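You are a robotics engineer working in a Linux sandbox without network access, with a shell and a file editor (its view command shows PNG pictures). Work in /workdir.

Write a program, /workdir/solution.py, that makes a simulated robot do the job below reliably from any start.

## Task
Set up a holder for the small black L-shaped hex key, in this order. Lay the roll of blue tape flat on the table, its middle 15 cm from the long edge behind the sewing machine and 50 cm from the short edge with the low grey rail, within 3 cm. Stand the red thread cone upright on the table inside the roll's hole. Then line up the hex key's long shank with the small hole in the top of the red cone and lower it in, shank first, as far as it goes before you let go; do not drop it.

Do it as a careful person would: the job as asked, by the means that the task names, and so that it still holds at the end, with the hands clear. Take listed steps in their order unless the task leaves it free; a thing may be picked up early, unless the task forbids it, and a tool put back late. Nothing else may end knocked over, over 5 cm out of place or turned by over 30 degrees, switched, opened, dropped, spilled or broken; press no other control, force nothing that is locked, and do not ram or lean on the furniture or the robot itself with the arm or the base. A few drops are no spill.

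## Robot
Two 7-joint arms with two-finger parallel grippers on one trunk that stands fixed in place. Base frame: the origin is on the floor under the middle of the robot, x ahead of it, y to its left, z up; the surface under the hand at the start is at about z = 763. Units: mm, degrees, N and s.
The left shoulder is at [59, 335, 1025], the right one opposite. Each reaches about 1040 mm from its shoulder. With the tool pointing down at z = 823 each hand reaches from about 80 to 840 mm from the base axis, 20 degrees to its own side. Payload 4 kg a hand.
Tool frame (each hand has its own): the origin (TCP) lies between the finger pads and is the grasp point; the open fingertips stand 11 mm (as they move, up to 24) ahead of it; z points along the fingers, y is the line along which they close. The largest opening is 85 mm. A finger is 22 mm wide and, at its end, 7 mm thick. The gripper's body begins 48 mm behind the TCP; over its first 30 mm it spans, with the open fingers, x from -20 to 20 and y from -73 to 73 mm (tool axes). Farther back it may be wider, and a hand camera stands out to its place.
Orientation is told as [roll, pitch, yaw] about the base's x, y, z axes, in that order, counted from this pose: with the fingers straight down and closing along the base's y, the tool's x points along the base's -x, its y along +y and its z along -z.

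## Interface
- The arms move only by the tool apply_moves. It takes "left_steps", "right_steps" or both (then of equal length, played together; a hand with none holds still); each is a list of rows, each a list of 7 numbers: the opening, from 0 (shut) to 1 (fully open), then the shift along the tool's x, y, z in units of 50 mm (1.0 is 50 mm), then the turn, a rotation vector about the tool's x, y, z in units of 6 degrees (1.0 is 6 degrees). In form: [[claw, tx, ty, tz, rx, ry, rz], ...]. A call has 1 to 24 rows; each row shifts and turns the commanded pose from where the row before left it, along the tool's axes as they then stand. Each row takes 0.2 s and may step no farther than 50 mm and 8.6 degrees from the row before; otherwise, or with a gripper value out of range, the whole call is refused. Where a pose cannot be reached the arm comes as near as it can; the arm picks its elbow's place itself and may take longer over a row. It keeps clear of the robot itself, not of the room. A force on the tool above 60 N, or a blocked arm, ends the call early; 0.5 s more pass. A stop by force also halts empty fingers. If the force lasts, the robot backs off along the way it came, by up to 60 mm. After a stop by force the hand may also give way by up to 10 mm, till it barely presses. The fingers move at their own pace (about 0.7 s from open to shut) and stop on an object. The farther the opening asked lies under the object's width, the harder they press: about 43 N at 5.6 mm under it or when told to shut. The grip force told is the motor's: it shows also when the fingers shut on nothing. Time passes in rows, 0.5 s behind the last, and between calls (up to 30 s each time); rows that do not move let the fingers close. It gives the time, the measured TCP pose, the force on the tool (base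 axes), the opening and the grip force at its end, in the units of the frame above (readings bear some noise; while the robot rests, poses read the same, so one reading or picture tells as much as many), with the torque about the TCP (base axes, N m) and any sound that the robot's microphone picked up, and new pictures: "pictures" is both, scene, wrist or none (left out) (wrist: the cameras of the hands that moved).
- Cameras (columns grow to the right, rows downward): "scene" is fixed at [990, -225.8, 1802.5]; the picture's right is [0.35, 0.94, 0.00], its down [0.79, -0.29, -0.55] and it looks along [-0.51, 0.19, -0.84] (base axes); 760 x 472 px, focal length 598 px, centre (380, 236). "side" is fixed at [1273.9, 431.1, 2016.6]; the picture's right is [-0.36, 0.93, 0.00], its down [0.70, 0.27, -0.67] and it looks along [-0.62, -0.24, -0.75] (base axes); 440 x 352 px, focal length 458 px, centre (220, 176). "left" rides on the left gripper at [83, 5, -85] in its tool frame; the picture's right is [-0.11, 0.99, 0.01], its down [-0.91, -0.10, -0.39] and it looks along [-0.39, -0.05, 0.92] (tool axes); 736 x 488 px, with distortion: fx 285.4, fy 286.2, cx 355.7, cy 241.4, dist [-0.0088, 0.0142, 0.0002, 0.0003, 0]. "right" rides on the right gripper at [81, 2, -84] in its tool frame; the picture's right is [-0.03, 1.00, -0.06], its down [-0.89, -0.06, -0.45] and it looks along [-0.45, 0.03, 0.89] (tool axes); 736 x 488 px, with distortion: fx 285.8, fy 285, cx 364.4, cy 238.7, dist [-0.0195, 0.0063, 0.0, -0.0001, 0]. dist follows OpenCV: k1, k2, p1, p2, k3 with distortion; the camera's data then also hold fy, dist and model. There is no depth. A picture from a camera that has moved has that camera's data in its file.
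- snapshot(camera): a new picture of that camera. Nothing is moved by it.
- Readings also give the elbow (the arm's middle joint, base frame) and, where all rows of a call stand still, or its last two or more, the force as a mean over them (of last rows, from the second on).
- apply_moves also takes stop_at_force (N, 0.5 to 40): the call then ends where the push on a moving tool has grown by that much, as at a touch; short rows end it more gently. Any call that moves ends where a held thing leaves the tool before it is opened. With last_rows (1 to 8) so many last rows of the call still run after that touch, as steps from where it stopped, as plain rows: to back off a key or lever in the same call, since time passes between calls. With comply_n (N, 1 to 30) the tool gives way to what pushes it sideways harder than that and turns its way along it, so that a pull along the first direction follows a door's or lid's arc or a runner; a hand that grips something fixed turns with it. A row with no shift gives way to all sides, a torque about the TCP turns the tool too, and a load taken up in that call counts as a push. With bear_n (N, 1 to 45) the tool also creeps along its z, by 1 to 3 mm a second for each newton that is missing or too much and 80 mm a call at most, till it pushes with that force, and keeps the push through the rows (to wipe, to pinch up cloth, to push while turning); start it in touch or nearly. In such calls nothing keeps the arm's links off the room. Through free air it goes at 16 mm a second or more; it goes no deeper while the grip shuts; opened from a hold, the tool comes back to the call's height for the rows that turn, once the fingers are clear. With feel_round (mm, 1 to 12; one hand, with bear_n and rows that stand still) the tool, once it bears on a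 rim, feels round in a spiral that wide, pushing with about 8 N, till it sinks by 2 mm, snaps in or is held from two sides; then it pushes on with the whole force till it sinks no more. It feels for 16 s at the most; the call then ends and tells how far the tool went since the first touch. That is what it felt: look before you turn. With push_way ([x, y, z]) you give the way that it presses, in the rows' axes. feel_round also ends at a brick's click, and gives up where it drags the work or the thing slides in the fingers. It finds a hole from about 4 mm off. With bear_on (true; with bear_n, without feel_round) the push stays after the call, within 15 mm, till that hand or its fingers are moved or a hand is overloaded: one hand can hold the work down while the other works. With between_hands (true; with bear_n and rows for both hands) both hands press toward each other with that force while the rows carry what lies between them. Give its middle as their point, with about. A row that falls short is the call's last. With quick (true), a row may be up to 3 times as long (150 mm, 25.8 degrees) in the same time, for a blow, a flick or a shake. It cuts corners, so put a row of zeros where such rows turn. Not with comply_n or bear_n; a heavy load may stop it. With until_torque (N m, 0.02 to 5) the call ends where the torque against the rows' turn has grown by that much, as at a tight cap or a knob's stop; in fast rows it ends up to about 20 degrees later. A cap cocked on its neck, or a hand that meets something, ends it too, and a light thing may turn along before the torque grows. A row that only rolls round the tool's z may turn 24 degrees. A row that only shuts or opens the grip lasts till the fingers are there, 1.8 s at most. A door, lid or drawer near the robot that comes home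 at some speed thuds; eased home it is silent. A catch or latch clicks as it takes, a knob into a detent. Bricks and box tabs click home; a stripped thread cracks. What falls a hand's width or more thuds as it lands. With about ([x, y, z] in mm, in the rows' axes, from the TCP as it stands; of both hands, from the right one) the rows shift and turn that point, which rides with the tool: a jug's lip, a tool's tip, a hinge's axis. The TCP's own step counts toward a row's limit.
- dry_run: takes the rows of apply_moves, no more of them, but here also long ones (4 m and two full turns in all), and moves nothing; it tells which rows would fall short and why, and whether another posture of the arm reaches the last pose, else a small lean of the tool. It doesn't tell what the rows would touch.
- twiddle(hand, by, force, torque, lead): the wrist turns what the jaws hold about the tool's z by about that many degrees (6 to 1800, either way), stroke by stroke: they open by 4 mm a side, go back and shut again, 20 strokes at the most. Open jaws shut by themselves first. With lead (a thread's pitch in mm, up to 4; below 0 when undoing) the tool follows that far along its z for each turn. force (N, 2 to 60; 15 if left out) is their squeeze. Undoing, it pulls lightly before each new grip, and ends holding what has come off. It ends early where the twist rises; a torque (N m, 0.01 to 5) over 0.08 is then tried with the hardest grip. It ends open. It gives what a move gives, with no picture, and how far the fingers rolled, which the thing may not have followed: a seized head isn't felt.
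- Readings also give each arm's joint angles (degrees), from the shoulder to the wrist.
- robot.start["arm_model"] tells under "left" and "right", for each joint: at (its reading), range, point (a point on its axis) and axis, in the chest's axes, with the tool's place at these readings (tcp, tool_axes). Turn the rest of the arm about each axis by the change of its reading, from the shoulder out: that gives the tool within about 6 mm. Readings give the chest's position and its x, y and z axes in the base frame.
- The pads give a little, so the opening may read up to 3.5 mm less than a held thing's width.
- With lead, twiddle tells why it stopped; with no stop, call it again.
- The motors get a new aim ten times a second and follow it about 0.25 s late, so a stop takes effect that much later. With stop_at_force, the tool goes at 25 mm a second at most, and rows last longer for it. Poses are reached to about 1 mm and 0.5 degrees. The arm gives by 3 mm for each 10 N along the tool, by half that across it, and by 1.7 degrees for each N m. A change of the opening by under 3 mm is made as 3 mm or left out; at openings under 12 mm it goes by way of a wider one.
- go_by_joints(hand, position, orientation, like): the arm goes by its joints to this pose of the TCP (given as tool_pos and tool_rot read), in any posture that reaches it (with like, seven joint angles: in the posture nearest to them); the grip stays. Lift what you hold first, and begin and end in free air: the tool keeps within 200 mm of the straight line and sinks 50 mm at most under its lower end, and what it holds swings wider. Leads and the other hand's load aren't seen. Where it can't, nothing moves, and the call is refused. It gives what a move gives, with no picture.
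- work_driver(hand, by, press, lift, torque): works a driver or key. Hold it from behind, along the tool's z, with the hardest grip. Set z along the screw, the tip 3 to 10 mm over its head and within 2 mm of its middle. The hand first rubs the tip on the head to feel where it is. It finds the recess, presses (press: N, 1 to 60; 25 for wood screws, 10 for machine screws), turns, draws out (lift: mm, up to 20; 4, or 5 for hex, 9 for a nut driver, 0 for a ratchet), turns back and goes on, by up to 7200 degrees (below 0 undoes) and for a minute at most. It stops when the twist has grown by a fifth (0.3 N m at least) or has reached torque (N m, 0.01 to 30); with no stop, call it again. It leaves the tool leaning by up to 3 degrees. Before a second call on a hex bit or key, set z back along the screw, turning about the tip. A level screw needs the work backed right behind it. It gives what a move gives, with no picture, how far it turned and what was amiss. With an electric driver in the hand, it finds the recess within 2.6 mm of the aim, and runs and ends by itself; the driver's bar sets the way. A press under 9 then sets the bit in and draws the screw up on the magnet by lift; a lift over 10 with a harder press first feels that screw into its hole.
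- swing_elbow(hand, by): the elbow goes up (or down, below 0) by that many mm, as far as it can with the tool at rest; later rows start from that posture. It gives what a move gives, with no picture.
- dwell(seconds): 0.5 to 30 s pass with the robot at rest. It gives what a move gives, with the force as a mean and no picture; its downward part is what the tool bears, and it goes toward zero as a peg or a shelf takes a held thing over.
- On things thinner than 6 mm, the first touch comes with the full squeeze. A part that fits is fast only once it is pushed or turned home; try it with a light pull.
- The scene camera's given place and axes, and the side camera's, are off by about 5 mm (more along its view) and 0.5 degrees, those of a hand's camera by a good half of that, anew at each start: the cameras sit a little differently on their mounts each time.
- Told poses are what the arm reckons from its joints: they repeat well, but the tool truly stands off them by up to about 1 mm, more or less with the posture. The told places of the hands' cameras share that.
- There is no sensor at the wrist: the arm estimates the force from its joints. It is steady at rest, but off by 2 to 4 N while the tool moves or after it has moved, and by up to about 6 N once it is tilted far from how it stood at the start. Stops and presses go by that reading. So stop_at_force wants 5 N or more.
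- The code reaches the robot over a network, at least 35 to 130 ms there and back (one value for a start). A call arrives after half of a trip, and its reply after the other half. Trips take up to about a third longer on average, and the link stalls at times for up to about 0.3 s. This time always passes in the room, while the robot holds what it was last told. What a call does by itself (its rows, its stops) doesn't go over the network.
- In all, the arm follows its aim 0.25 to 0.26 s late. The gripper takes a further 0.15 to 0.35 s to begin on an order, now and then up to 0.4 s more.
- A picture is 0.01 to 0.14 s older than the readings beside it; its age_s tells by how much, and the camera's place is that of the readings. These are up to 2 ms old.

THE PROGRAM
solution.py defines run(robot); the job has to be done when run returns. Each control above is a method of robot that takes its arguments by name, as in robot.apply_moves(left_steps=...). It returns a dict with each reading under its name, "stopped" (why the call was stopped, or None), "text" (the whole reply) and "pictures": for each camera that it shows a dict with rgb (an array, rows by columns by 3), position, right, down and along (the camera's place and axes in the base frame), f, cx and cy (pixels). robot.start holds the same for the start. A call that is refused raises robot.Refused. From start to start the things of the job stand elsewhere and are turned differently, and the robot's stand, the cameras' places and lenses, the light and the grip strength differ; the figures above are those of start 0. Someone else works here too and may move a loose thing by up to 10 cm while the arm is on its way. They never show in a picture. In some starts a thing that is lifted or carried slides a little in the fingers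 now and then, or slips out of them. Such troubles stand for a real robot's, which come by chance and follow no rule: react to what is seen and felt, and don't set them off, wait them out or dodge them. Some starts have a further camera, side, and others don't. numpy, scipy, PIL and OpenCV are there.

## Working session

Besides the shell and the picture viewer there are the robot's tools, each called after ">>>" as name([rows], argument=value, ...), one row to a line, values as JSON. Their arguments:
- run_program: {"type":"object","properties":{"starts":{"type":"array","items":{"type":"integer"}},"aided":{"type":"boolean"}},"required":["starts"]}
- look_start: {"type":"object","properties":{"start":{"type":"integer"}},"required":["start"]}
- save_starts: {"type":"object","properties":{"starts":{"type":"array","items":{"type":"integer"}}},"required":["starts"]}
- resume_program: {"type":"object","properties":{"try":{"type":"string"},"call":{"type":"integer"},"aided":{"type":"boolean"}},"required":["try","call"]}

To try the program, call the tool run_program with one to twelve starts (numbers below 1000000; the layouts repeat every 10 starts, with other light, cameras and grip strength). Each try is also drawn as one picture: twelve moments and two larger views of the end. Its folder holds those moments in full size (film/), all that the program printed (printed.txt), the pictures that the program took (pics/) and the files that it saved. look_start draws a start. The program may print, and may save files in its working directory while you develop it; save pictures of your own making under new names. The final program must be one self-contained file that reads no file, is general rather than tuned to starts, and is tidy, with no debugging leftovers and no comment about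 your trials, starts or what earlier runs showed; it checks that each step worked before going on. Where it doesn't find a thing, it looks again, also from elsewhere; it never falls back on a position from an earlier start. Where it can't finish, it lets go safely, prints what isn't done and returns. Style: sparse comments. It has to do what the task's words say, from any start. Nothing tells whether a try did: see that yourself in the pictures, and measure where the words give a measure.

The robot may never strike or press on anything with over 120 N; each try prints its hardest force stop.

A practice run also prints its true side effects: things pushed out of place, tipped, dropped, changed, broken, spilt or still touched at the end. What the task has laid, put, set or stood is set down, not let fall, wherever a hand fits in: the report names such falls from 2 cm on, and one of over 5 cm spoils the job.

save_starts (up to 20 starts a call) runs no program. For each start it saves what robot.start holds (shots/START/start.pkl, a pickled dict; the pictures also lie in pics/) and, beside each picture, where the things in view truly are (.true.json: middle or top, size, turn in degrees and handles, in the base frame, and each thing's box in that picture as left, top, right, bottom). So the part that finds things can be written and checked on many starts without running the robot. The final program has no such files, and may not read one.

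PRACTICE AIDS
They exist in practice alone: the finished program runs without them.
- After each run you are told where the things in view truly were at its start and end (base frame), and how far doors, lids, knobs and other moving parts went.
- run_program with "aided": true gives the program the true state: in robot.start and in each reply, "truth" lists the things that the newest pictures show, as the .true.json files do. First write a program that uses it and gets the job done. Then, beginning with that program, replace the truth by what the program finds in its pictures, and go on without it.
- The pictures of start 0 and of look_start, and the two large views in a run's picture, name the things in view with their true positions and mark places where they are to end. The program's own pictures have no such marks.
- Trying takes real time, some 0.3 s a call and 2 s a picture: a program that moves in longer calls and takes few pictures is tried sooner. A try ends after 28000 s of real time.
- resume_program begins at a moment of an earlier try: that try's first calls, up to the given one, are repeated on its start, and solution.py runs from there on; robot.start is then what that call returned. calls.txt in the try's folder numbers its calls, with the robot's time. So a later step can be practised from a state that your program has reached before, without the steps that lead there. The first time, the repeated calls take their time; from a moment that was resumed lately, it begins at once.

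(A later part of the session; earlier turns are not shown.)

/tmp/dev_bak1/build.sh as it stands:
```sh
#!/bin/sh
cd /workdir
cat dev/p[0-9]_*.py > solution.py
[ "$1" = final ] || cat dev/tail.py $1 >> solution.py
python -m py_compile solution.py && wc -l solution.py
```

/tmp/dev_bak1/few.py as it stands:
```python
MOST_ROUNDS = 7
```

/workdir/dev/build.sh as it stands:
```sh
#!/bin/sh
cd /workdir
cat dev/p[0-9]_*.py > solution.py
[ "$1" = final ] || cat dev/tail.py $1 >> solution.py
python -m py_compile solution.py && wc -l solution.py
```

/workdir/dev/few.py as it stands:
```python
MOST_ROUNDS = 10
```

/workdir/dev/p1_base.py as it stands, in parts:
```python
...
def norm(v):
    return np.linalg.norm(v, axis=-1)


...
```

>>> run_program(starts=[2310,4571,6832,8193,11454,13715,15976,18237,20498,22759])

```text
start 2310: the program ran to its end; ended at 338 s after 197 calls; force stops 0; side effects: none; picture: runs/035_start2310/film.png
truly, at the start (base frame, mm): masking tape middle [488.0, 192.0, 775.0], turned 116.0 degrees; table's back leaf top [391.0, 80.0, 763.0], turned 95.0 degrees; red thread cone middle [327.0, 84.0, 822.0], turned 39.0 degrees; hex key middle [551.0, -67.0, 764.0], turned -113.0 degrees; blue thread cone middle [400.0, 334.0, 822.0], turned 102.0 degrees; brown thread cone middle [566.0, 527.0, 849.0], turned 95.0 degrees
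truly, at the end (base frame, mm): masking tape middle [408.0, -27.0, 775.0], turned 117.0 degrees; table's back leaf top [391.0, 80.0, 763.0], turned 95.0 degrees; red thread cone middle [407.0, -27.0, 822.0], turned 32.0 degrees; hex key middle [381.0, -28.0, 838.0], turned 4.0 degrees; blue thread cone middle [400.0, 334.0, 822.0], turned 102.0 degrees; brown thread cone middle [566.0, 527.0, 849.0], turned 95.0 degrees; brown patch middle [695.0, -361.0, 781.0], its own corners [[726.0, -444.0, 781.0], [771.0, -316.0, 781.0], [665.0, -278.0, 781.0], [619.0, -406.0, 781.0]], 100% lying open; brown patch middle [697.0, -362.0, 780.0], its own corners [[731.0, -444.0, 780.0], [770.0, -314.0, 780.0], [656.0, -286.0, 780.0], [623.0, -411.0, 780.0]], 100% lying open; brown patch middle [698.0, -168.0, 865.0], its own corners [[767.0, -223.0, 865.0], [738.0, -90.0, 865.0], [628.0, -114.0, 865.0], [657.0, -247.0, 865.0]], 100% lying open; brown patch middle [699.0, -169.0, 862.0], its own corners [[767.0, -222.0, 862.0], [746.0, -95.0, 862.0], [635.0, -109.0, 862.0], [652.0, -243.0, 862.0]], 100% lying open; brown patch middle [701.0, -169.0, 864.0], its own corners [[762.0, -232.0, 864.0], [757.0, -103.0, 864.0], [639.0, -106.0, 864.0], [650.0, -241.0, 864.0]], 100% lying open; tied bundle of patches middle [699.0, -362.0, 771.0], turned 67.0 degrees; tied bundle of patches middle [696.0, -170.0, 847.0], turned 96.0 degrees
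truly, parts that move: foot lifter lever turns from 0 (shut) to 80 (open) degrees: 80 at the start, 80 to 80 on the way, 80 at the end; foot pressure knob turns from -180 (shut) to 180 (open) degrees: 0 at the start, 0 to 0 on the way, 0 at the end; presser foot slides from 0 (shut) to 12 (open) mm: 12 at the start, 12 to 12 on the way, 12 at the end; winder latch turns from 0 (shut) to 22 (open) degrees: 0 at the start, 0 to 0 on the way, 0 at the end
The holder is set up, with the key in it.

start 4571: the program ran to its end; ended at 252 s after 147 calls; force stops 0; side effects: none; picture: runs/035_start4571/film.png
truly, at the start (base frame, mm): masking tape middle [706.0, -33.0, 765.0], turned -5.0 degrees; table's back leaf top [739.0, 37.0, 752.0], turned 45.0 degrees; red thread cone middle [803.0, 217.0, 811.0], turned 128.0 degrees; hex key middle [413.0, -147.0, 753.0], turned 124.0 degrees
truly, at the end (base frame, mm): masking tape middle [671.0, -45.0, 765.0], turned -6.0 degrees; table's back leaf top [739.0, 37.0, 752.0], turned 45.0 degrees; red thread cone middle [672.0, -46.0, 811.0], turned 128.0 degrees; hex key middle [669.0, -22.0, 826.0], turned -81.0 degrees; blue thread cone middle [957.0, 207.0, 811.0], turned 86.0 degrees; brown patch middle [746.0, -357.0, 856.0], its own corners [[749.0, -446.0, 856.0], [832.0, -338.0, 856.0], [743.0, -269.0, 856.0], [660.0, -377.0, 856.0]], 100% lying open; brown patch middle [597.0, -480.0, 768.0], its own corners [[553.0, -556.0, 768.0], [680.0, -509.0, 768.0], [641.0, -403.0, 768.0], [513.0, -451.0, 768.0]], 100% lying open; brown patch middle [746.0, -359.0, 854.0], its own corners [[750.0, -445.0, 853.0], [834.0, -347.0, 854.0], [751.0, -271.0, 854.0], [659.0, -370.0, 854.0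]], 100% lying open; brown patch middle [747.0, -360.0, 855.0], its own corners [[739.0, -448.0, 855.0], [834.0, -360.0, 855.0], [756.0, -272.0, 855.0], [660.0, -368.0, 855.0]], 100% lying open; brown patch middle [597.0, -482.0, 767.0], its own corners [[557.0, -560.0, 767.0], [681.0, -507.0, 767.0], [629.0, -401.0, 767.0], [512.0, -457.0, 767.0]], 100% lying open; tied bundle of patches middle [744.0, -357.0, 837.0], turned 46.0 degrees; tied bundle of patches middle [599.0, -483.0, 759.0], turned 17.0 degrees
truly, parts that move: foot lifter lever turns from 0 (shut) to 80 (open) degrees: 80 at the start, 80 to 80 on the way, 80 at the end; foot pressure knob turns from -180 (shut) to 180 (open) degrees: 0 at the start, 0 to 0 on the way, 0 at the end; presser foot slides from 0 (shut) to 12 (open) mm: 12 at the start, 12 to 12 on the way, 12 at the end
The holder is set up, with the key in it.

start 6832: the program ran to its end; ended at 352 s after 175 calls; force stops 0; side effects: none; picture: runs/035_start6832/film.png
truly, at the start (base frame, mm): masking tape middle [476.0, 206.0, 768.0], turned 108.0 degrees; table's back leaf top [362.0, 120.0, 757.0], turned 89.0 degrees; red thread cone middle [331.0, 270.0, 816.0], turned 120.0 degrees; hex key middle [332.0, -113.0, 758.0], turned -104.0 degrees; blue thread cone middle [386.0, 380.0, 816.0], turned 117.0 degrees; brown thread cone middle [579.0, 548.0, 843.0], turned 89.0 degrees; brown patch middle [643.0, -156.0, 859.0], its own corners [[708.0, -217.0, 859.0], [691.0, -82.0, 859.0], [580.0, -96.0, 859.0], [596.0, -230.0, 859.0]], 100% lying open; brown patch middle [645.0, -157.0, 856.0], its own corners [[708.0, -216.0, 856.0], [699.0, -87.0, 856.0], [586.0, -91.0, 856.0], [591.0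, -226.0, 856.0]], 100% lying open; brown patch middle [646.0, -157.0, 858.0], its own corners [[702.0, -226.0, 858.0], [709.0, -96.0, 858.0], [591.0, -88.0, 858.0], [589.0, -224.0, 858.0]], 100% lying open; tied bundle of patches middle [641.0, -157.0, 839.0], turned 91.0 degrees; brown thread cone middle [614.0, 638.0, 843.0], turned 89.0 degrees; tied bundle of patches middle [644.0, -155.0, 807.0], turned 92.0 degrees; tied bundle of patches middle [643.0, -154.0, 774.0], turned 92.0 degrees; winder latch middle [836.0, 295.0, 1019.0], turned to 0.0 degrees (shut 0.0, open 22.0); gold bobbin middle [838.0, 271.0, 1021.0], turned 89.0 degrees; handwheel middle [848.0, 502.0, 953.0], turned to -0.0 degrees (shut 0.0, open 360.0)
truly, at the end (base frame, mm): masking tape middle [369.0, 14.0, 768.0], turned 105.0 degrees; table's back leaf top [362.0, 120.0, 757.0], turned 89.0 degrees; red thread cone middle [368.0, 14.0, 816.0], turned 120.0 degrees; hex key middle [343.0, 15.0, 831.0], turned -1.0 degrees; blue thread cone middle [386.0, 380.0, 816.0], turned 117.0 degrees; brown thread cone middle [579.0, 548.0, 843.0], turned 89.0 degrees; brown patch middle [623.0, -348.0, 775.0], its own corners [[645.0, -433.0, 775.0], [703.0, -311.0, 775.0], [601.0, -263.0, 775.0], [543.0, -385.0, 776.0]], 100% lying open; brown patch middle [624.0, -350.0, 774.0], its own corners [[650.0, -434.0, 774.0], [702.0, -309.0, 774.0], [591.0, -269.0, 774.0], [546.0, -391.0, 774.0]], 100% lying open; brown patch middle [643.0, -156.0, 859.0], its own corners [[708.0, -217.0, 859.0], [691.0, -82.0, 859.0], [580.0, -96.0, 859.0], [596.0, -230.0, 859.0]], 100% lying open; brown patch middle [645.0, -157.0, 856.0], its own corners [[708.0, -216.0, 856.0], [699.0, -87.0, 856.0], [586.0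, -91.0, 856.0], [591.0, -226.0, 856.0]], 100% lying open; brown patch middle [646.0, -157.0, 858.0], its own corners [[702.0, -226.0, 858.0], [709.0, -96.0, 858.0], [591.0, -88.0, 858.0], [589.0, -224.0, 858.0]], 100% lying open; tied bundle of patches middle [627.0, -349.0, 765.0], turned 62.0 degrees; tied bundle of patches middle [641.0, -157.0, 839.0], turned 91.0 degrees
truly, parts that move: winder latch turns from 0 (shut) to 22 (open) degrees: 0 at the start, 0 to 0 on the way, 0 at the end; handwheel turns from 0 (shut) to 360 (open) degrees: -0 at the start, -0 to -0 on the way, -0 at the end; foot lifter lever turns from 0 (shut) to 80 (open) degrees: 80 at the start, 80 to 80 on the way, 80 at the end; foot pressure knob turns from -180 (shut) to 180 (open) degrees: 0 at the start, 0 to 0 on the way, 0 at the end; presser foot slides from 0 (shut) to 12 (open) mm: 12 at the start, 12 to 12 on the way, 12 at the end
The holder is set up, with the key in it.

start 8193: the program ran to its end; ended at 263 s after 158 calls; force stops 0; side effects: none; picture: runs/035_start8193/film.png
truly, at the start (base frame, mm): masking tape middle [733.0, 197.0, 770.0], turned 108.0 degrees; table's back leaf top [621.0, 147.0, 758.0], turned 92.0 degrees; red thread cone middle [532.0, 157.0, 817.0], turned 130.0 degrees; hex key middle [581.0, -180.0, 760.0], turned -29.0 degrees; blue thread cone middle [653.0, 409.0, 817.0], turned 129.0 degrees
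truly, at the end (base frame, mm): masking tape middle [634.0, 36.0, 770.0], turned 106.0 degrees; table's back leaf top [621.0, 147.0, 758.0], turned 92.0 degrees; red thread cone middle [634.0, 36.0, 817.0], turned 131.0 degrees; hex key middle [610.0, 33.0, 833.0], turned 3.0 degrees; blue thread cone middle [653.0, 409.0, 817.0], turned 129.0 degrees; brown thread cone middle [817.0, 584.0, 844.0], turned 92.0 degrees; brown patch middle [905.0, -308.0, 776.0], its own corners [[931.0, -392.0, 776.0], [983.0, -267.0, 776.0], [878.0, -224.0, 776.0], [827.0, -350.0, 776.0]], 100% lying open; brown patch middle [906.0, -310.0, 775.0], its own corners [[937.0, -392.0, 775.0], [982.0, -264.0, 775.0], [869.0, -231.0, 775.0], [830.0, -355.0, 775.0]], 100% lying open; brown patch middle [916.0, -116.0, 861.0], its own corners [[983.0, -173.0, 861.0], [960.0, -40.0, 861.0], [849.0, -58.0, 861.0], [872.0, -192.0, 861.0]], 100% lying open; brown patch middle [917.0, -116.0, 858.0], its own corners [[983.0, -173.0, 858.0], [968.0, -44.0, 858.0], [856.0, -53.0, 858.0], [867.0, -188.0, 858.0]], 100% lying open; brown patch middle [919.0, -116.0, 859.0], its own corners [[978.0, -182.0, 859.0], [978.0, -53.0, 859.0], [860.0, -51.0, 859.0], [865.0, -186.0, 859.0]], 100% lying open; tied bundle of patches middle [909.0, -309.0, 766.0], turned 64.0 degrees; tied bundle of patches middle [914.0, -117.0, 841.0], turned 93.0 degrees
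truly, parts that move: foot lifter lever turns from 0 (shut) to 80 (open) degrees: 80 at the start, 80 to 80 on the way, 80 at the end; foot pressure knob turns from -180 (shut) to 180 (open) degrees: 0 at the start, 0 to 0 on the way, 0 at the end; presser foot slides from 0 (shut) to 12 (open) mm: 12 at the start, 12 to 12 on the way, 12 at the end
The holder is set up, with the key in it.

start 11454: the program ran to its end; ended at 332 s after 166 calls; force stops 0; side effects: none; picture: runs/035_start11454/film.png
truly, at the start (base frame, mm): masking tape middle [293.0, -53.0, 770.0], turned -156.0 degrees; table's back leaf top [357.0, 28.0, 758.0], turned 87.0 degrees; red thread cone middle [294.0, 283.0, 817.0], turned -136.0 degrees; hex key middle [468.0, -277.0, 760.0], turned 127.0 degrees; brown patch middle [628.0, -258.0, 863.0], its own corners [[690.0, -321.0, 863.0], [679.0, -186.0, 863.0], [567.0, -196.0, 863.0], [578.0, -331.0, 863.0]], 100% lying open; brown patch middle [630.0, -259.0, 860.0], its own corners [[691.0, -321.0, 860.0], [686.0, -192.0, 860.0], [574.0, -191.0, 860.0], [573.0, -327.0, 860.0]], 100% lying open; brown patch middle [631.0, -259.0, 861.0], its own corners [[684.0, -330.0, 861.0], [696.0, -201.0, 861.0], [578.0, -189.0, 861.0], [572.0, -324.0, 861.0]], 100% lying open; tied bundle of patches middle [627.0, -259.0, 844.0], turned 88.0 degrees; tied bundle of patches middle [629.0, -257.0, 812.0], turned 90.0 degrees; blue thread cone middle [407.0, 281.0, 817.0], turned 90.0 degrees; tied bundle of patches middle [628.0, -256.0, 777.0], turned 90.0 degrees; foot pressure knob middle [815.0, -36.0, 1030.0], turned to 0.0 degrees (shut -180.0, open 180.0); foot lifter lever middle [758.0, -23.0, 873.0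], turned to 80.0 degrees (shut 0.0, open 80.0); brown thread cone middle [588.0, 448.0, 844.0], turned 87.0 degrees
truly, at the end (base frame, mm): masking tape middle [359.0, -84.0, 770.0], turned -156.0 degrees; table's back leaf top [357.0, 28.0, 758.0], turned 87.0 degrees; red thread cone middle [358.0, -83.0, 817.0], turned -136.0 degrees; hex key middle [380.0, -94.0, 833.0], turned 155.0 degrees; blue thread cone middle [407.0, 281.0, 817.0], turned 90.0 degrees; brown thread cone middle [588.0, 448.0, 844.0], turned 87.0 degrees; brown patch middle [628.0, -258.0, 863.0], its own corners [[690.0, -321.0, 863.0], [679.0, -186.0, 863.0], [567.0, -196.0, 863.0], [578.0, -331.0, 863.0]], 100% lying open
truly, parts that move: foot pressure knob turns from -180 (shut) to 180 (open) degrees: 0 at the start, 0 to 0 on the way, 0 at the end; foot lifter lever turns from 0 (shut) to 80 (open) degrees: 80 at the start, 80 to 80 on the way, 80 at the end
The holder is set up, with the key in it.

start 13715: the program ran to its end; ended at 566 s after 313 calls; force stops 0; side effects: none; picture: runs/035_start13715/film.png
truly, at the start (base frame, mm): masking tape middle [418.0, 43.0, 773.0], turned 156.0 degrees; table's back leaf top [435.0, 123.0, 761.0], turned 89.0 degrees; red thread cone middle [565.0, 276.0, 820.0], turned -168.0 degrees; hex key middle [350.0, -317.0, 762.0], turned 175.0 degrees; brown patch middle [715.0, -155.0, 863.0], its own corners [[779.0, -215.0, 863.0], [763.0, -81.0, 863.0], [652.0, -94.0, 863.0], [667.0, -228.0, 863.0]], 100% lying open; brown patch middle [717.0, -155.0, 860.0], its own corners [[779.0, -215.0, 860.0], [771.0, -86.0, 860.0], [659.0, -89.0, 860.0], [662.0, -224.0, 860.0]], 100% lying open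; brown patch middle [718.0, -155.0, 862.0], its own corners [[774.0, -224.0, 862.0], [781.0, -95.0, 862.0], [663.0, -86.0, 862.0], [661.0, -222.0, 862.0]], 100% lying open; tied bundle of patches middle [713.0, -155.0, 843.0], turned 90.0 degrees; blue thread cone middle [476.0, 382.0, 820.0], turned 107.0 degrees; tied bundle of patches middle [716.0, -153.0, 811.0], turned 92.0 degrees; tied bundle of patches middle [715.0, -152.0, 778.0], turned 91.0 degrees
truly, at the end (base frame, mm): masking tape middle [441.0, 15.0, 773.0], turned 154.0 degrees; table's back leaf top [435.0, 123.0, 761.0], turned 89.0 degrees; red thread cone middle [440.0, 14.0, 820.0], turned -167.0 degrees; hex key middle [419.0, 0.0, 836.0], turned 35.0 degrees; blue thread cone middle [476.0, 382.0, 820.0], turned 107.0 degrees; brown thread cone middle [653.0, 550.0, 847.0], turned 89.0 degrees; brown patch middle [715.0, -155.0, 863.0], its own corners [[779.0, -215.0, 863.0], [763.0, -81.0, 863.0], [652.0, -94.0, 863.0], [667.0, -228.0, 863.0]], 100% lying open
truly, parts that move: foot lifter lever turns from 0 (shut) to 80 (open) degrees: 80 at the start, 80 to 80 on the way, 80 at the end; winder latch turns from 0 (shut) to 22 (open) degrees: 0 at the start, 0 to 0 on the way, 0 at the end; foot pressure knob turns from -180 (shut) to 180 (open) degrees: 0 at the start, 0 to 0 on the way, 0 at the end; handwheel turns from 0 (shut) to 360 (open) degrees: -0 at the start, -0 to -0 on the way, -0 at the end; presser foot slides from 0 (shut) to 12 (open) mm: 12 at the start, 12 to 12 on the way, 12 at the end; thread take-up lever turns from -2 (shut) to 58 (open) degrees: 0 at the start, 0 to 0 on the way, 0 at the end; bobbin slide plate slides from 0 (shut) to 50 (open) mm: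 0 at the start, 0 to 0 on the way, 0 at the end
Setback: the key does not go all the way into the cone
The holder is set up, with the key in it.

start 15976: the program ran to its end; ended at 344 s after 194 calls; force stops 0; side effects: none; picture: runs/035_start15976/film.png
truly, at the start (base frame, mm): masking tape middle [338.0, 21.0, 766.0], turned -111.0 degrees; table's back leaf top [360.0, 65.0, 755.0], turned 88.0 degrees; red thread cone middle [452.0, 156.0, 814.0], turned -100.0 degrees; hex key middle [461.0, -204.0, 756.0], turned -125.0 degrees; brown patch middle [636.0, -217.0, 856.0], its own corners [[699.0, -279.0, 856.0], [685.0, -144.0, 856.0], [573.0, -155.0, 856.0], [587.0, -290.0, 856.0]], 100% lying open; brown patch middle [638.0, -218.0, 854.0], its own corners [[699.0, -278.0, 854.0], [693.0, -149.0, 854.0], [580.0, -151.0, 854.0], [582.0, -286.0, 854.0]], 100% lying open; brown patch middle [639.0, -218.0, 855.0], its own corners [[693.0, -288.0, 855.0], [702.0, -158.0, 855.0], [585.0, -148.0, 855.0], [581.0, -284.0, 855.0]], 100% lying open; tied bundle of patches middle [634.0, -218.0, 836.0], turned 89.0 degrees; tied bundle of patches middle [637.0, -216.0, 804.0], turned 91.0 degrees; blue thread cone middle [394.0, 324.0, 814.0], turned 128.0 degrees; tied bundle of patches middle [635.0, -214.0, 772.0], turned 91.0 degrees; foot pressure knob middle [819.0, 9.0, 1026.0], turned to 0.0 degrees (shut -180.0, open 180.0); foot lifter lever middle [761.0, 20.0, 870.0], turned to 80.0 degrees (shut 0.0, open 80.0)
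truly, at the end (base frame, mm): masking tape middle [364.0, -46.0, 766.0], turned -111.0 degrees; table's back leaf top [360.0, 65.0, 755.0], turned 88.0 degrees; red thread cone middle [364.0, -47.0, 814.0], turned -100.0 degrees; hex key middle [385.0, -58.0, 829.0], turned 154.0 degrees; blue thread cone middle [394.0, 324.0, 814.0], turned 128.0 degrees; brown thread cone middle [584.0, 488.0, 841.0], turned 88.0 degrees; brown patch middle [636.0, -217.0, 856.0], its own corners [[699.0, -279.0, 856.0], [685.0, -144.0, 856.0], [573.0, -155.0, 856.0], [587.0, -290.0, 856.0]], 100% lying open; brown patch middle [612.0, -408.0, 772.0], its own corners [[633.0, -494.0, 772.0], [693.0, -372.0, 772.0], [591.0, -322.0, 772.0], [532.0, -444.0, 772.0]], 100% lying open; brown patch middle [638.0, -218.0, 854.0], its own corners [[699.0, -278.0, 854.0], [693.0, -149.0, 854.0], [580.0, -151.0, 854.0], [582.0, -286.0, 854.0]], 100% lying open; brown patch middle [639.0, -218.0, 855.0], its own corners [[693.0, -288.0, 855.0], [702.0, -158.0, 855.0], [585.0, -148.0, 855.0], [581.0, -284.0, 855.0]], 100% lying open; brown patch middle [613.0, -410.0, 770.0], its own corners [[638.0, -494.0, 770.0], [692.0, -370.0, 770.0], [581.0, -329.0, 770.0], [535.0, -450.0, 770.0]], 100% lying open; tied bundle of patches middle [634.0, -218.0, 836.0], turned 89.0 degrees; tied bundle of patches middle [616.0, -409.0, 762.0], turned 61.0 degrees
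truly, parts that move: foot pressure knob turns from -180 (shut) to 180 (open) degrees: 0 at the start, 0 to 0 on the way, 0 at the end; foot lifter lever turns from 0 (shut) to 80 (open) degrees: 80 at the start, 80 to 80 on the way, 80 at the end; presser foot slides from 0 (shut) to 12 (open) mm: 12 at the start, 12 to 12 on the way, 12 at the end; winder latch turns from 0 (shut) to 22 (open) degrees: 0 at the start, 0 to 0 on the way, 0 at the end; bobbin slide plate slides from 0 (shut) to 50 (open) mm: 0 at the start, 0 to 0 on the way, 0 at the end
The holder is set up, with the key in it.

start 18237: the program ran to its end; ended at 307 s after 169 calls; force stops 0; side effects: none; picture: runs/035_start18237/film.png
truly, at the start (base frame, mm): masking tape middle [450.0, 67.0, 773.0], turned 60.0 degrees; table's back leaf top [402.0, 143.0, 760.0], turned 91.0 degrees; red thread cone middle [305.0, 195.0, 819.0], turned 170.0 degrees; hex key middle [403.0, -180.0, 761.0], turned -157.0 degrees; brown patch middle [693.0, -124.0, 863.0], its own corners [[759.0, -182.0, 862.0], [738.0, -48.0, 862.0], [627.0, -65.0, 863.0], [648.0, -199.0, 863.0]], 100% lying open; brown patch middle [694.0, -124.0, 860.0], its own corners [[759.0, -181.0, 860.0], [746.0, -53.0, 860.0], [634.0, -60.0, 860.0], [643.0, -196.0, 860.0]], 100% lying open; brown patch middle [696.0, -124.0, 861.0], its own corners [[754.0, -191.0, 861.0], [756.0, -62.0, 861.0], [638.0, -58.0, 861.0], [641.0, -193.0, 861.0]], 100% lying open; tied bundle of patches middle [691.0, -125.0, 845.0], turned 93.0 degrees; tied bundle of patches middle [694.0, -122.0, 814.0], turned 94.0 degrees; blue thread cone middle [436.0, 414.0, 819.0], turned 33.0 degrees; tied bundle of patches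 middle [692.0, -121.0, 779.0], turned 94.0 degrees; brown patch middle [678.0, -317.0, 778.0], its own corners [[703.0, -401.0, 778.0], [756.0, -276.0, 778.0], [653.0, -232.0, 778.0], [600.0, -357.0, 778.0]], 100% lying open
truly, at the end (base frame, mm): masking tape middle [414.0, 33.0, 773.0], turned 59.0 degrees; table's back leaf top [402.0, 143.0, 760.0], turned 91.0 degrees; red thread cone middle [415.0, 34.0, 819.0], turned 170.0 degrees; hex key middle [390.0, 33.0, 834.0], turned 1.0 degrees; blue thread cone middle [436.0, 414.0, 819.0], turned 33.0 degrees; brown thread cone middle [603.0, 578.0, 846.0], turned 91.0 degrees; brown patch middle [693.0, -124.0, 863.0], its own corners [[759.0, -182.0, 862.0], [738.0, -48.0, 862.0], [627.0, -65.0, 863.0], [648.0, -199.0, 863.0]], 100% lying open; brown patch middle [678.0, -317.0, 778.0], its own corners [[703.0, -401.0, 778.0], [756.0, -276.0, 778.0], [653.0, -232.0, 778.0], [600.0, -357.0, 778.0]], 100% lying open; brown patch middle [694.0, -124.0, 860.0], its own corners [[759.0, -181.0, 860.0], [746.0, -53.0, 860.0], [634.0, -60.0, 860.0], [643.0, -196.0, 860.0]], 100% lying open; brown patch middle [696.0, -124.0, 861.0], its own corners [[754.0, -191.0, 861.0], [756.0, -62.0, 861.0], [638.0, -58.0, 861.0], [641.0, -193.0, 861.0]], 100% lying open; brown patch middle [680.0, -318.0, 777.0], its own corners [[709.0, -401.0, 777.0], [756.0, -274.0, 777.0], [644.0, -238.0, 777.0], [604.0, -361.0, 777.0]], 100% lying open; tied bundle of patches middle [691.0, -125.0, 845.0], turned 93.0 degrees
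truly, parts that move: foot lifter lever turns from 0 (shut) to 80 (open) degrees: 80 at the start, 80 to 80 on the way, 80 at the end; foot pressure knob turns from -180 (shut) to 180 (open) degrees: 0 at the start, 0 to 0 on the way, 0 at the end
The holder is set up, with the key in it.

start 20498: the program ran to its end; ended at 317 s after 170 calls; force stops 0; side effects: none; picture: runs/035_start20498/film.png
truly, at the start (base frame, mm): masking tape middle [370.0, 212.0, 764.0], turned 72.0 degrees; table's back leaf top [388.0, 94.0, 752.0], turned 88.0 degrees; red thread cone middle [390.0, 89.0, 811.0], turned -96.0 degrees; hex key middle [350.0, -187.0, 753.0], turned -61.0 degrees; brown patch middle [657.0, -193.0, 860.0], its own corners [[720.0, -255.0, 859.0], [707.0, -120.0, 859.0], [595.0, -130.0, 860.0], [607.0, -265.0, 860.0]], 100% lying open; brown patch middle [657.0, -193.0, 857.0], its own corners [[717.0, -255.0, 857.0], [714.0, -126.0, 857.0], [602.0, -125.0, 857.0], [600.0, -260.0, 857.0]], 100% lying open; brown patch middle [660.0, -193.0, 858.0], its own corners [[713.0, -263.0, 858.0], [724.0, -134.0, 858.0], [607.0, -122.0, 858.0], [601.0, -258.0, 858.0]], 100% lying open; blue thread cone middle [426.0, 343.0, 811.0], turned 78.0 degrees; tied bundle of patches middle [658.0, -193.0, 840.0], turned 89.0 degrees; tied bundle of patches middle [661.0, -191.0, 806.0], turned 90.0 degrees; tied bundle of patches middle [660.0, -189.0, 771.0], turned 90.0 degrees; foot pressure knob middle [846.0, 31.0, 1023.0], turned to 0.0 degrees (shut -180.0, open 180.0)
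truly, at the end (base frame, mm): masking tape middle [392.0, -16.0, 764.0], turned 74.0 degrees; table's back leaf top [388.0, 94.0, 752.0], turned 88.0 degrees; red thread cone middle [393.0, -16.0, 811.0], turned -96.0 degrees; hex key middle [370.0, -16.0, 826.0], turned -5.0 degrees; blue thread cone middle [426.0, 343.0, 811.0], turned 78.0 degrees; brown thread cone middle [619.0, 514.0, 838.0], turned 88.0 degrees; brown patch middle [657.0, -193.0, 860.0], its own corners [[720.0, -255.0, 859.0], [707.0, -120.0, 859.0], [595.0, -130.0, 860.0], [607.0, -265.0, 860.0]], 100% lying open; brown patch middle [657.0, -193.0, 857.0], its own corners [[717.0, -255.0, 857.0], [714.0, -126.0, 857.0], [602.0, -125.0, 857.0], [600.0, -260.0, 857.0]], 100% lying open; brown patch middle [633.0, -383.0, 770.0], its own corners [[653.0, -469.0, 770.0], [714.0, -348.0, 770.0], [614.0, -297.0, 770.0], [552.0, -418.0, 770.0]], 100% lying open; brown patch middle [660.0, -193.0, 858.0], its own corners [[713.0, -263.0, 858.0], [724.0, -134.0, 858.0], [607.0, -122.0, 858.0], [601.0, -258.0, 858.0]], 100% lying open; brown patch middle [635.0, -384.0, 769.0], its own corners [[658.0, -469.0, 769.0], [714.0, -346.0, 769.0], [604.0, -303.0, 769.0], [555.0, -423.0, 769.0]], 100% lying open; tied bundle of patches middle [658.0, -193.0, 840.0], turned 89.0 degrees; tied bundle of patches middle [637.0, -384.0, 760.0], turned 60.0 degrees
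truly, parts that move: foot pressure knob turns from -180 (shut) to 180 (open) degrees: 0 at the start, 0 to 0 on the way, 0 at the end; foot lifter lever turns from 0 (shut) to 80 (open) degrees: 80 at the start, 80 to 80 on the way, 80 at the end; presser foot slides from 0 (shut) to 12 (open) mm: 12 at the start, 12 to 12 on the way, 12 at the end; bobbin slide plate slides from 0 (shut) to 50 (open) mm: 0 at the start, 0 to 0 on the way, 0 at the end
The holder is set up, with the key in it.

start 22759: the program ran to its end; ended at 338 s after 190 calls; force stops 0; side effects: none; picture: runs/035_start22759/film.png
truly, at the start (base frame, mm): masking tape middle [500.0, 0.0, 767.0], turned 141.0 degrees; table's back leaf top [401.0, 81.0, 754.0], turned 93.0 degrees; red thread cone middle [402.0, 222.0, 814.0], turned -17.0 degrees; hex key middle [367.0, -359.0, 756.0], turned 156.0 degrees; brown patch middle [702.0, -175.0, 855.0], its own corners [[770.0, -231.0, 855.0], [744.0, -98.0, 855.0], [634.0, -119.0, 855.0], [659.0, -252.0, 855.0]], 100% lying open; brown patch middle [703.0, -176.0, 852.0], its own corners [[770.0, -231.0, 852.0], [752.0, -103.0, 852.0], [640.0, -114.0, 852.0], [654.0, -249.0, 852.0]], 100% lying open; brown patch middle [705.0, -176.0, 853.0], its own corners [[765.0, -240.0, 853.0], [762.0, -111.0, 853.0], [644.0, -111.0, 853.0], [652.0, -246.0, 853.0]], 100% lying open; tied bundle of patches middle [700.0, -176.0, 837.0], turned 95.0 degrees; tied bundle of patches middle [702.0, -174.0, 806.0], turned 96.0 degrees; blue thread cone middle [408.0, 348.0, 814.0], turned 138.0 degrees; tied bundle of patches middle [701.0, -173.0, 773.0], turned 96.0 degrees
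truly, at the end (base frame, mm): masking tape middle [417.0, -29.0, 767.0], turned 127.0 degrees; table's back leaf top [401.0, 81.0, 754.0], turned 93.0 degrees; red thread cone middle [416.0, -30.0, 814.0], turned -17.0 degrees; hex key middle [439.0, -39.0, 829.0], turned 161.0 degrees; blue thread cone middle [408.0, 348.0, 814.0], turned 138.0 degrees; brown thread cone middle [587.0, 523.0, 841.0], turned 93.0 degrees; brown patch middle [702.0, -175.0, 855.0], its own corners [[770.0, -231.0, 855.0], [744.0, -98.0, 855.0], [634.0, -119.0, 855.0], [659.0, -252.0, 855.0]], 100% lying open; brown patch middle [695.0, -368.0, 771.0], its own corners [[723.0, -451.0, 771.0], [772.0, -325.0, 771.0], [666.0, -284.0, 771.0], [618.0, -411.0, 771.0]], 100% lying open; brown patch middle [703.0, -176.0, 852.0], its own corners [[770.0, -231.0, 852.0], [752.0, -103.0, 852.0], [640.0, -114.0, 852.0], [654.0, -249.0, 852.0]], 100% lying open; brown patch middle [705.0, -176.0, 853.0], its own corners [[765.0, -240.0, 853.0], [762.0, -111.0, 853.0], [644.0, -111.0, 853.0], [652.0, -246.0, 853.0]], 100% lying open; brown patch middle [696.0, -369.0, 770.0], its own corners [[728.0, -451.0, 770.0], [771.0, -322.0, 770.0], [657.0, -291.0, 770.0], [621.0, -416.0, 770.0]], 100% lying open; tied bundle of patches middle [700.0, -176.0, 837.0], turned 95.0 degrees; tied bundle of patches middle [698.0, -368.0, 762.0], turned 66.0 degrees
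truly, parts that move: foot lifter lever turns from 0 (shut) to 80 (open) degrees: 80 at the start, 80 to 80 on the way, 80 at the end; foot pressure knob turns from -180 (shut) to 180 (open) degrees: 0 at the start, 0 to 0 on the way, 0 at the end; presser foot slides from 0 (shut) to 12 (open) mm: 12 at the start, 12 to 12 on the way, 12 at the end; thread take-up lever turns from -2 (shut) to 58 (open) degrees: 0 at the start, 0 to 0 on the way, 0 at the end; bobbin slide plate slides from 0 (shut) to 50 (open) mm: 0 at the start, 0 to 0 on the way, 0 at the end
The holder is set up, with the key in it.
```

```bash
cd /workdir && python - <<'EOF'
import numpy as np
R={2310:([408,-27],[391,80,763],95,[407,-27,822],[381,-28,838]),4571:([671,-45],[739,37,752],45,[672,-46,811],[669,-22,826]),6832:([369,14],[362,120,757],89,[368,14,816],[343,15,831]),
8193:([634,36],[621,147,758],92,[634,36,817],[610,33,833]),11454:([359,-84],[357,28,758],87,[358,-83,817],[380,-94,833]),13715:([441,15],[435,123,761],89,[440,14,820],[419,0,836]),
15976:([364,-46],[360,65,755],88,[364,-47,814],[385,-58,829]),18237:([414,33],[402,143,760],91,[415,34,819],[390,33,834]),20498:([392,-16],[388,94,752],88,[393,-16,811],[370,-16,826]),22759:([417,-29],[401,81,754],93,[416,-30,814],[439,-39,829])}
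for s,(r,l,y,c,k) in R.items():
    U=np.array([np.cos(np.radians(y)),np.sin(np.radians(y))]);V=np.array([U[1],-U[0]]);g=l[:2]-110*U+11*V
    print(s,'roll off %.0f'%np.linalg.norm(r-g),'cone off %.0f'%np.linalg.norm(np.subtract(c[:2],r)),'key height',k[2]-l[2],'key radial %.0f'%np.linalg.norm(np.subtract(k[:2],c[:2])))
EOF
ls runs/035_start13715; sed -n 125,215p runs/035_start13715/calls.txt | cut -c1-150 | grep -v snapshot | head -60
```

```text
2310 roll off 4 cone off 1 key height 75 key radial 26
4571 roll off 4 cone off 1 key height 74 key radial 24
6832 roll off 5 cone off 1 key height 74 key radial 25
8193 roll off 2 cone off 0 key height 75 key radial 24
11454 roll off 4 cone off 1 key height 75 key radial 25
13715 roll off 4 cone off 1 key height 75 key radial 25
15976 roll off 3 cone off 1 key height 74 key radial 24
18237 roll off 1 cone off 1 key height 74 key radial 25
20498 roll off 3 cone off 1 key height 74 key radial 23
22759 roll off 1 cone off 1 key height 75 key radial 25
calls.txt
film
film.png
pics
printed.txt
solution.py
125 218.0 s apply_moves
126 220.6 s apply_moves
128 222.8 s apply_moves
129 224.2 s apply_moves
131 230.4 s apply_moves
132 233.4 s apply_moves
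133 235.8 s go_by_joints
135 241.0 s apply_moves
138 242.7 s apply_moves
141 244.5 s apply_moves
144 250.4 s apply_moves
145 252.3 s apply_moves
146 256.5 s apply_moves
147 260.2 s apply_moves
150 261.8 s apply_moves
153 267.7 s apply_moves
154 269.5 s apply_moves
155 273.9 s apply_moves
156 277.5 s apply_moves
159 279.4 s apply_moves
162 285.2 s apply_moves
163 286.9 s apply_moves
164 290.6 s apply_moves
165 294.2 s apply_moves
166 295.1 s apply_moves
167 297.6 s go_by_joints
170 303.8 s apply_moves
172 304.8 s apply_moves
174 305.8 s apply_moves
175 306.6 s apply_moves
176 309.3 s apply_moves
177 310.9 s apply_moves
178 312.3 s apply_moves
179 314.1 s apply_moves
180 319.0 s go_by_joints
181 320.8 s apply_moves
184 324.5 s go_by_joints
186 327.2 s go_by_joints
187 330.1 s go_by_joints
189 332.9 s go_by_joints
190 348.7 s go_by_joints
191 350.1 s apply_moves
193 351.5 s apply_moves
195 352.4 s apply_moves
196 353.4 s apply_moves
197 356.8 s apply_moves
199 362.2 s apply_moves
200 364.2 s apply_moves
201 365.9 s apply_moves
203 367.9 s apply_moves
204 370.1 s go_by_joints
205 371.5 s apply_moves
207 372.9 s apply_moves
209 373.9 s apply_moves
210 374.9 s apply_moves
211 378.4 s apply_moves
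213 383.2 s apply_moves
214 385.2 s apply_moves
215 386.8 s apply_moves
```

View /workdir/runs/035_start13715/film.png

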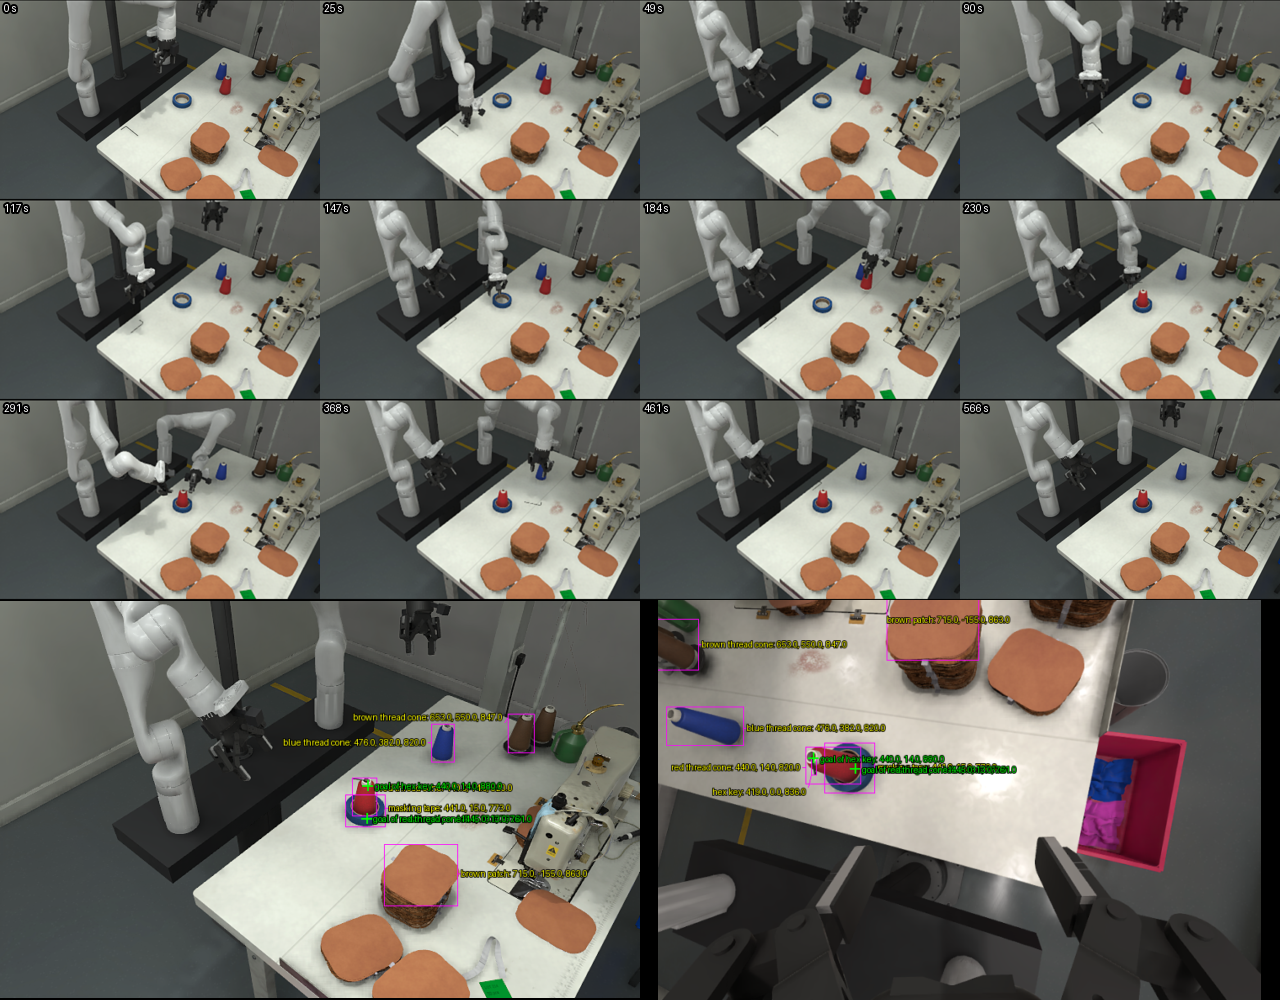

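```bash
cd /workdir && cp solution.py dev/final_035.py && dev/build.sh dev/few.py
```

```text
1879 solution.py
```

>>> run_program(starts=[13715], aided=true)

```text
start 13715: the program ran to its end; ended at 309 s after 175 calls; force stops 0; side effects: none; picture: runs/036_start13715/film.png
truly, at the start (base frame, mm): masking tape middle [418.0, 43.0, 773.0], turned 156.0 degrees; table's back leaf top [435.0, 123.0, 761.0], turned 89.0 degrees; red thread cone middle [565.0, 276.0, 820.0], turned -168.0 degrees; hex key middle [350.0, -317.0, 762.0], turned 175.0 degrees; brown patch middle [715.0, -155.0, 863.0], its own corners [[779.0, -215.0, 863.0], [763.0, -81.0, 863.0], [652.0, -94.0, 863.0], [667.0, -228.0, 863.0]], 100% lying open; brown patch middle [717.0, -155.0, 860.0], its own corners [[779.0, -215.0, 860.0], [771.0, -86.0, 860.0], [659.0, -89.0, 860.0], [662.0, -224.0, 860.0]], 100% lying open; brown patch middle [718.0, -155.0, 862.0], its own corners [[774.0, -224.0, 862.0], [781.0, -95.0, 862.0], [663.0, -86.0, 862.0], [661.0, -222.0, 862.0]], 100% lying open; tied bundle of patches middle [713.0, -155.0, 843.0], turned 90.0 degrees; blue thread cone middle [476.0, 382.0, 820.0], turned 107.0 degrees; tied bundle of patches middle [716.0, -153.0, 811.0], turned 92.0 degrees; tied bundle of patches middle [715.0, -152.0, 778.0], turned 91.0 degrees
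truly, at the end (base frame, mm): masking tape middle [441.0, 16.0, 773.0], turned 154.0 degrees; table's back leaf top [435.0, 123.0, 761.0], turned 89.0 degrees; red thread cone middle [441.0, 16.0, 820.0], turned -167.0 degrees; hex key middle [415.0, 16.0, 836.0], turned 0.0 degrees; blue thread cone middle [476.0, 382.0, 820.0], turned 107.0 degrees; brown thread cone middle [653.0, 550.0, 847.0], turned 89.0 degrees; brown patch middle [696.0, -346.0, 779.0], its own corners [[717.0, -431.0, 779.0], [776.0, -309.0, 779.0], [674.0, -260.0, 779.0], [615.0, -383.0, 779.0]], 100% lying open; brown patch middle [715.0, -155.0, 863.0], its own corners [[779.0, -215.0, 863.0], [763.0, -81.0, 863.0], [652.0, -94.0, 863.0], [667.0, -228.0, 863.0]], 100% lying open; brown patch middle [696.0, -347.0, 778.0], its own corners [[722.0, -431.0, 778.0], [774.0, -306.0, 778.0], [663.0, -267.0, 778.0], [618.0, -388.0, 778.0]], 100% lying open; brown patch middle [717.0, -155.0, 860.0], its own corners [[779.0, -215.0, 860.0], [771.0, -86.0, 860.0], [659.0, -89.0, 860.0], [662.0, -224.0, 860.0]], 100% lying open; brown patch middle [718.0, -155.0, 862.0], its own corners [[774.0, -224.0, 862.0], [781.0, -95.0, 862.0], [663.0, -86.0, 862.0], [661.0, -222.0, 862.0]], 100% lying open
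truly, parts that move: foot lifter lever turns from 0 (shut) to 80 (open) degrees: 80 at the start, 80 to 80 on the way, 80 at the end; winder latch turns from 0 (shut) to 22 (open) degrees: 0 at the start, 0 to 0 on the way, 0 at the end; foot pressure knob turns from -180 (shut) to 180 (open) degrees: 0 at the start, 0 to 0 on the way, 0 at the end; handwheel turns from 0 (shut) to 360 (open) degrees: -0 at the start, -0 to -0 on the way, -0 at the end; presser foot slides from 0 (shut) to 12 (open) mm: 12 at the start, 12 to 12 on the way, 12 at the end
The holder is set up, with the key in it.
```

```bash
cd /workdir && cp dev/final_035.py solution.py; sed -n '/== lower_key/,/== re[lc]/p' runs/036*/dev.txt | grep -v 'cone_in 0.3' | sed 's/size \[[^]]*\]//; s/ q \[.*\]//; s/  */ /g' | cut -c1-160 | head -48; grep -h -B1 '== release_key' runs/029*/dev.txt runs/03*/dev.txt | grep feel | awk '{printf "%s ",$3}'
```

```text
== lower_key
 cone_in 0.15 red cone at [441.4 16.1 821.1] tilt 0.0 ERR [0.4 0.1 1.1] true tilt 0 size 68.0
 hold hex key at [428.1 13.5 950.4] tilt 0.4 ERR [ 0.1 0.5 -0.6] true tilt 89 size 95.0 shares ['0.97', '0.81'] moved [-0.5 0.3 1.9] [ 0.8 -1. 0.1]
 #153 apply right t 267.0 [406.4 1.1 996.6] F [-0.1, 1.8, -3.4] w 3.2 40.9 
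 feel short 0.0
 cone_in 0.15 red cone at [441.2 16. 821.1] tilt 0.0 ERR [0.2 0. 1.1] true tilt 0 size 68.0
 hold hex key at [424.3 16.2 949.9] tilt 0.4 ERR [-0.7 0.2 -0.1] true tilt 89 size 95.0 shares ['0.97', '0.89'] moved [-0.3 -0.1 0.4] [-0.7 -0.3 -0.2]
 #156 apply right t 269.1 [406.3 -0. 983.6] F [0.8, 0.9, -3.2] w 3.2 40.3 
 feel short 0.0
 cone_in 0.15 red cone at [441.2 16.2 821.2] tilt 0.0 ERR [0.2 0.2 1.2] true tilt 0 size 68.0
 hold hex key at [424.3 15.7 937.4] tilt 0.3 ERR [ 0.3 0.7 -0.6] true tilt 90 size 95.0 shares ['0.97', '0.81'] moved [-0.4 -0.3 0.5] [ 0.1 -0.4 -0. ]
 #159 apply right t 275.0 [404.8 -0.7 914.6] F [0.1, 1.5, -3.5] w 3.2 40.2 
 #160 apply right t 276.8 [404.6 -0.8 897.5] F [1.5, 2.6, -2.8] w 3.2 40.5 
 feel short 0.0
 #161 apply right t 281.1 [403.5 0.8 881.4] F [1.1, 1.2, -0.9] w 3.2 40.4 stopped in row 18 (right hand): the force on the tool changed by as much as was asked;
 feel short 6.0
== release_key
5.5 6.2 7.1 7.0 5.7 7.3 6.2 7.0 7.8 8.1 5.7 6.3 6.0 6.7 6.4 7.4 5.5 7.1 7.1 6.8 9.1 6.1 6.3 7.5 6.2 6.6 6.8 7.0 6.8 6.3 6.4 5.4 5.0 6.3 5.7 6.2 6.3 6.4 7.0 6.0 
```

```bash
cd /workdir && cat > solution.py <<'EOF'
def run(robot):
    s = robot.start
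    print(s["stopped"], s["right_tool_pos"], s["right_ft_force"], s["right_grip_width"])
EOF
```

```text
(no output)
```

>>> resume_program(try="035_start13715", call=146)

```text
start 13715: the program ran to its end; ended at 257 s after 0 calls; force stops 0; side effects: hex key is still touched; picture: runs/037_start13715/film.png
truly, at the start (base frame, mm): masking tape middle [418.0, 43.0, 773.0], turned 156.0 degrees; table's back leaf top [435.0, 123.0, 761.0], turned 89.0 degrees; red thread cone middle [565.0, 276.0, 820.0], turned -168.0 degrees; hex key middle [350.0, -317.0, 762.0], turned 175.0 degrees; brown patch middle [715.0, -155.0, 863.0], its own corners [[779.0, -215.0, 863.0], [763.0, -81.0, 863.0], [652.0, -94.0, 863.0], [667.0, -228.0, 863.0]], 100% lying open; brown patch middle [717.0, -155.0, 860.0], its own corners [[779.0, -215.0, 860.0], [771.0, -86.0, 860.0], [659.0, -89.0, 860.0], [662.0, -224.0, 860.0]], 100% lying open; brown patch middle [718.0, -155.0, 862.0], its own corners [[774.0, -224.0, 862.0], [781.0, -95.0, 862.0], [663.0, -86.0, 862.0], [661.0, -222.0, 862.0]], 100% lying open; tied bundle of patches middle [713.0, -155.0, 843.0], turned 90.0 degrees; blue thread cone middle [476.0, 382.0, 820.0], turned 107.0 degrees; tied bundle of patches middle [716.0, -153.0, 811.0], turned 92.0 degrees; tied bundle of patches middle [715.0, -152.0, 778.0], turned 91.0 degrees
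truly, at the end (base frame, mm): masking tape middle [441.0, 15.0, 773.0], turned 154.0 degrees; table's back leaf top [435.0, 123.0, 761.0], turned 89.0 degrees; red thread cone middle [440.0, 14.0, 820.0], turned -167.0 degrees; hex key middle [458.0, 21.0, 835.0], turned 137.0 degrees; brown patch middle [715.0, -155.0, 863.0], its own corners [[779.0, -215.0, 863.0], [763.0, -81.0, 863.0], [652.0, -94.0, 863.0], [667.0, -228.0, 863.0]], 100% lying open; brown patch middle [717.0, -155.0, 860.0], its own corners [[779.0, -215.0, 860.0], [771.0, -86.0, 860.0], [659.0, -89.0, 860.0], [662.0, -224.0, 860.0]], 100% lying open; brown patch middle [718.0, -155.0, 862.0], its own corners [[774.0, -224.0, 862.0], [781.0, -95.0, 862.0], [663.0, -86.0, 862.0], [661.0, -222.0, 862.0]], 100% lying open; tied bundle of patches middle [713.0, -155.0, 843.0], turned 90.0 degrees; tied bundle of patches middle [716.0, -153.0, 811.0], turned 92.0 degrees; tied bundle of patches middle [715.0, -152.0, 778.0], turned 91.0 degrees; blue thread cone middle [476.0, 382.0, 820.0], turned 107.0 degrees; foot lifter lever middle [837.0, 85.0, 876.0], turned to 80.0 degrees (shut 0.0, open 80.0); brown patch middle [696.0, -346.0, 779.0], its own corners [[717.0, -431.0, 779.0], [776.0, -309.0, 779.0], [674.0, -260.0, 779.0], [615.0, -383.0, 779.0]], 100% lying open; brown patch middle [696.0, -347.0, 778.0], its own corners [[722.0, -431.0, 778.0], [774.0, -306.0, 778.0], [663.0, -267.0, 778.0], [618.0, -388.0, 778.0]], 100% lying open; tied bundle of patches middle [698.0, -347.0, 769.0], turned 61.0 degrees; presser foot middle [904.0, 77.0, 802.0], slid to 12.0 (shut 0.0, open 12.0)
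truly, parts that move: foot lifter lever turns from 0 (shut) to 80 (open) degrees: 80 at the start, 80 to 80 on the way, 80 at the end; winder latch turns from 0 (shut) to 22 (open) degrees: 0 at the start, 0 to 0 on the way, 0 at the end; foot pressure knob turns from -180 (shut) to 180 (open) degrees: 0 at the start, 0 to 0 on the way, 0 at the end; handwheel turns from 0 (shut) to 360 (open) degrees: -0 at the start, -0 to -0 on the way, -0 at the end; presser foot slides from 0 (shut) to 12 (open) mm: 12 at the start, 12 to 12 on the way, 12 at the end
None [458.0, -130.8, 1037.0] [0.9, -0.8, -1.5] 85.0
```

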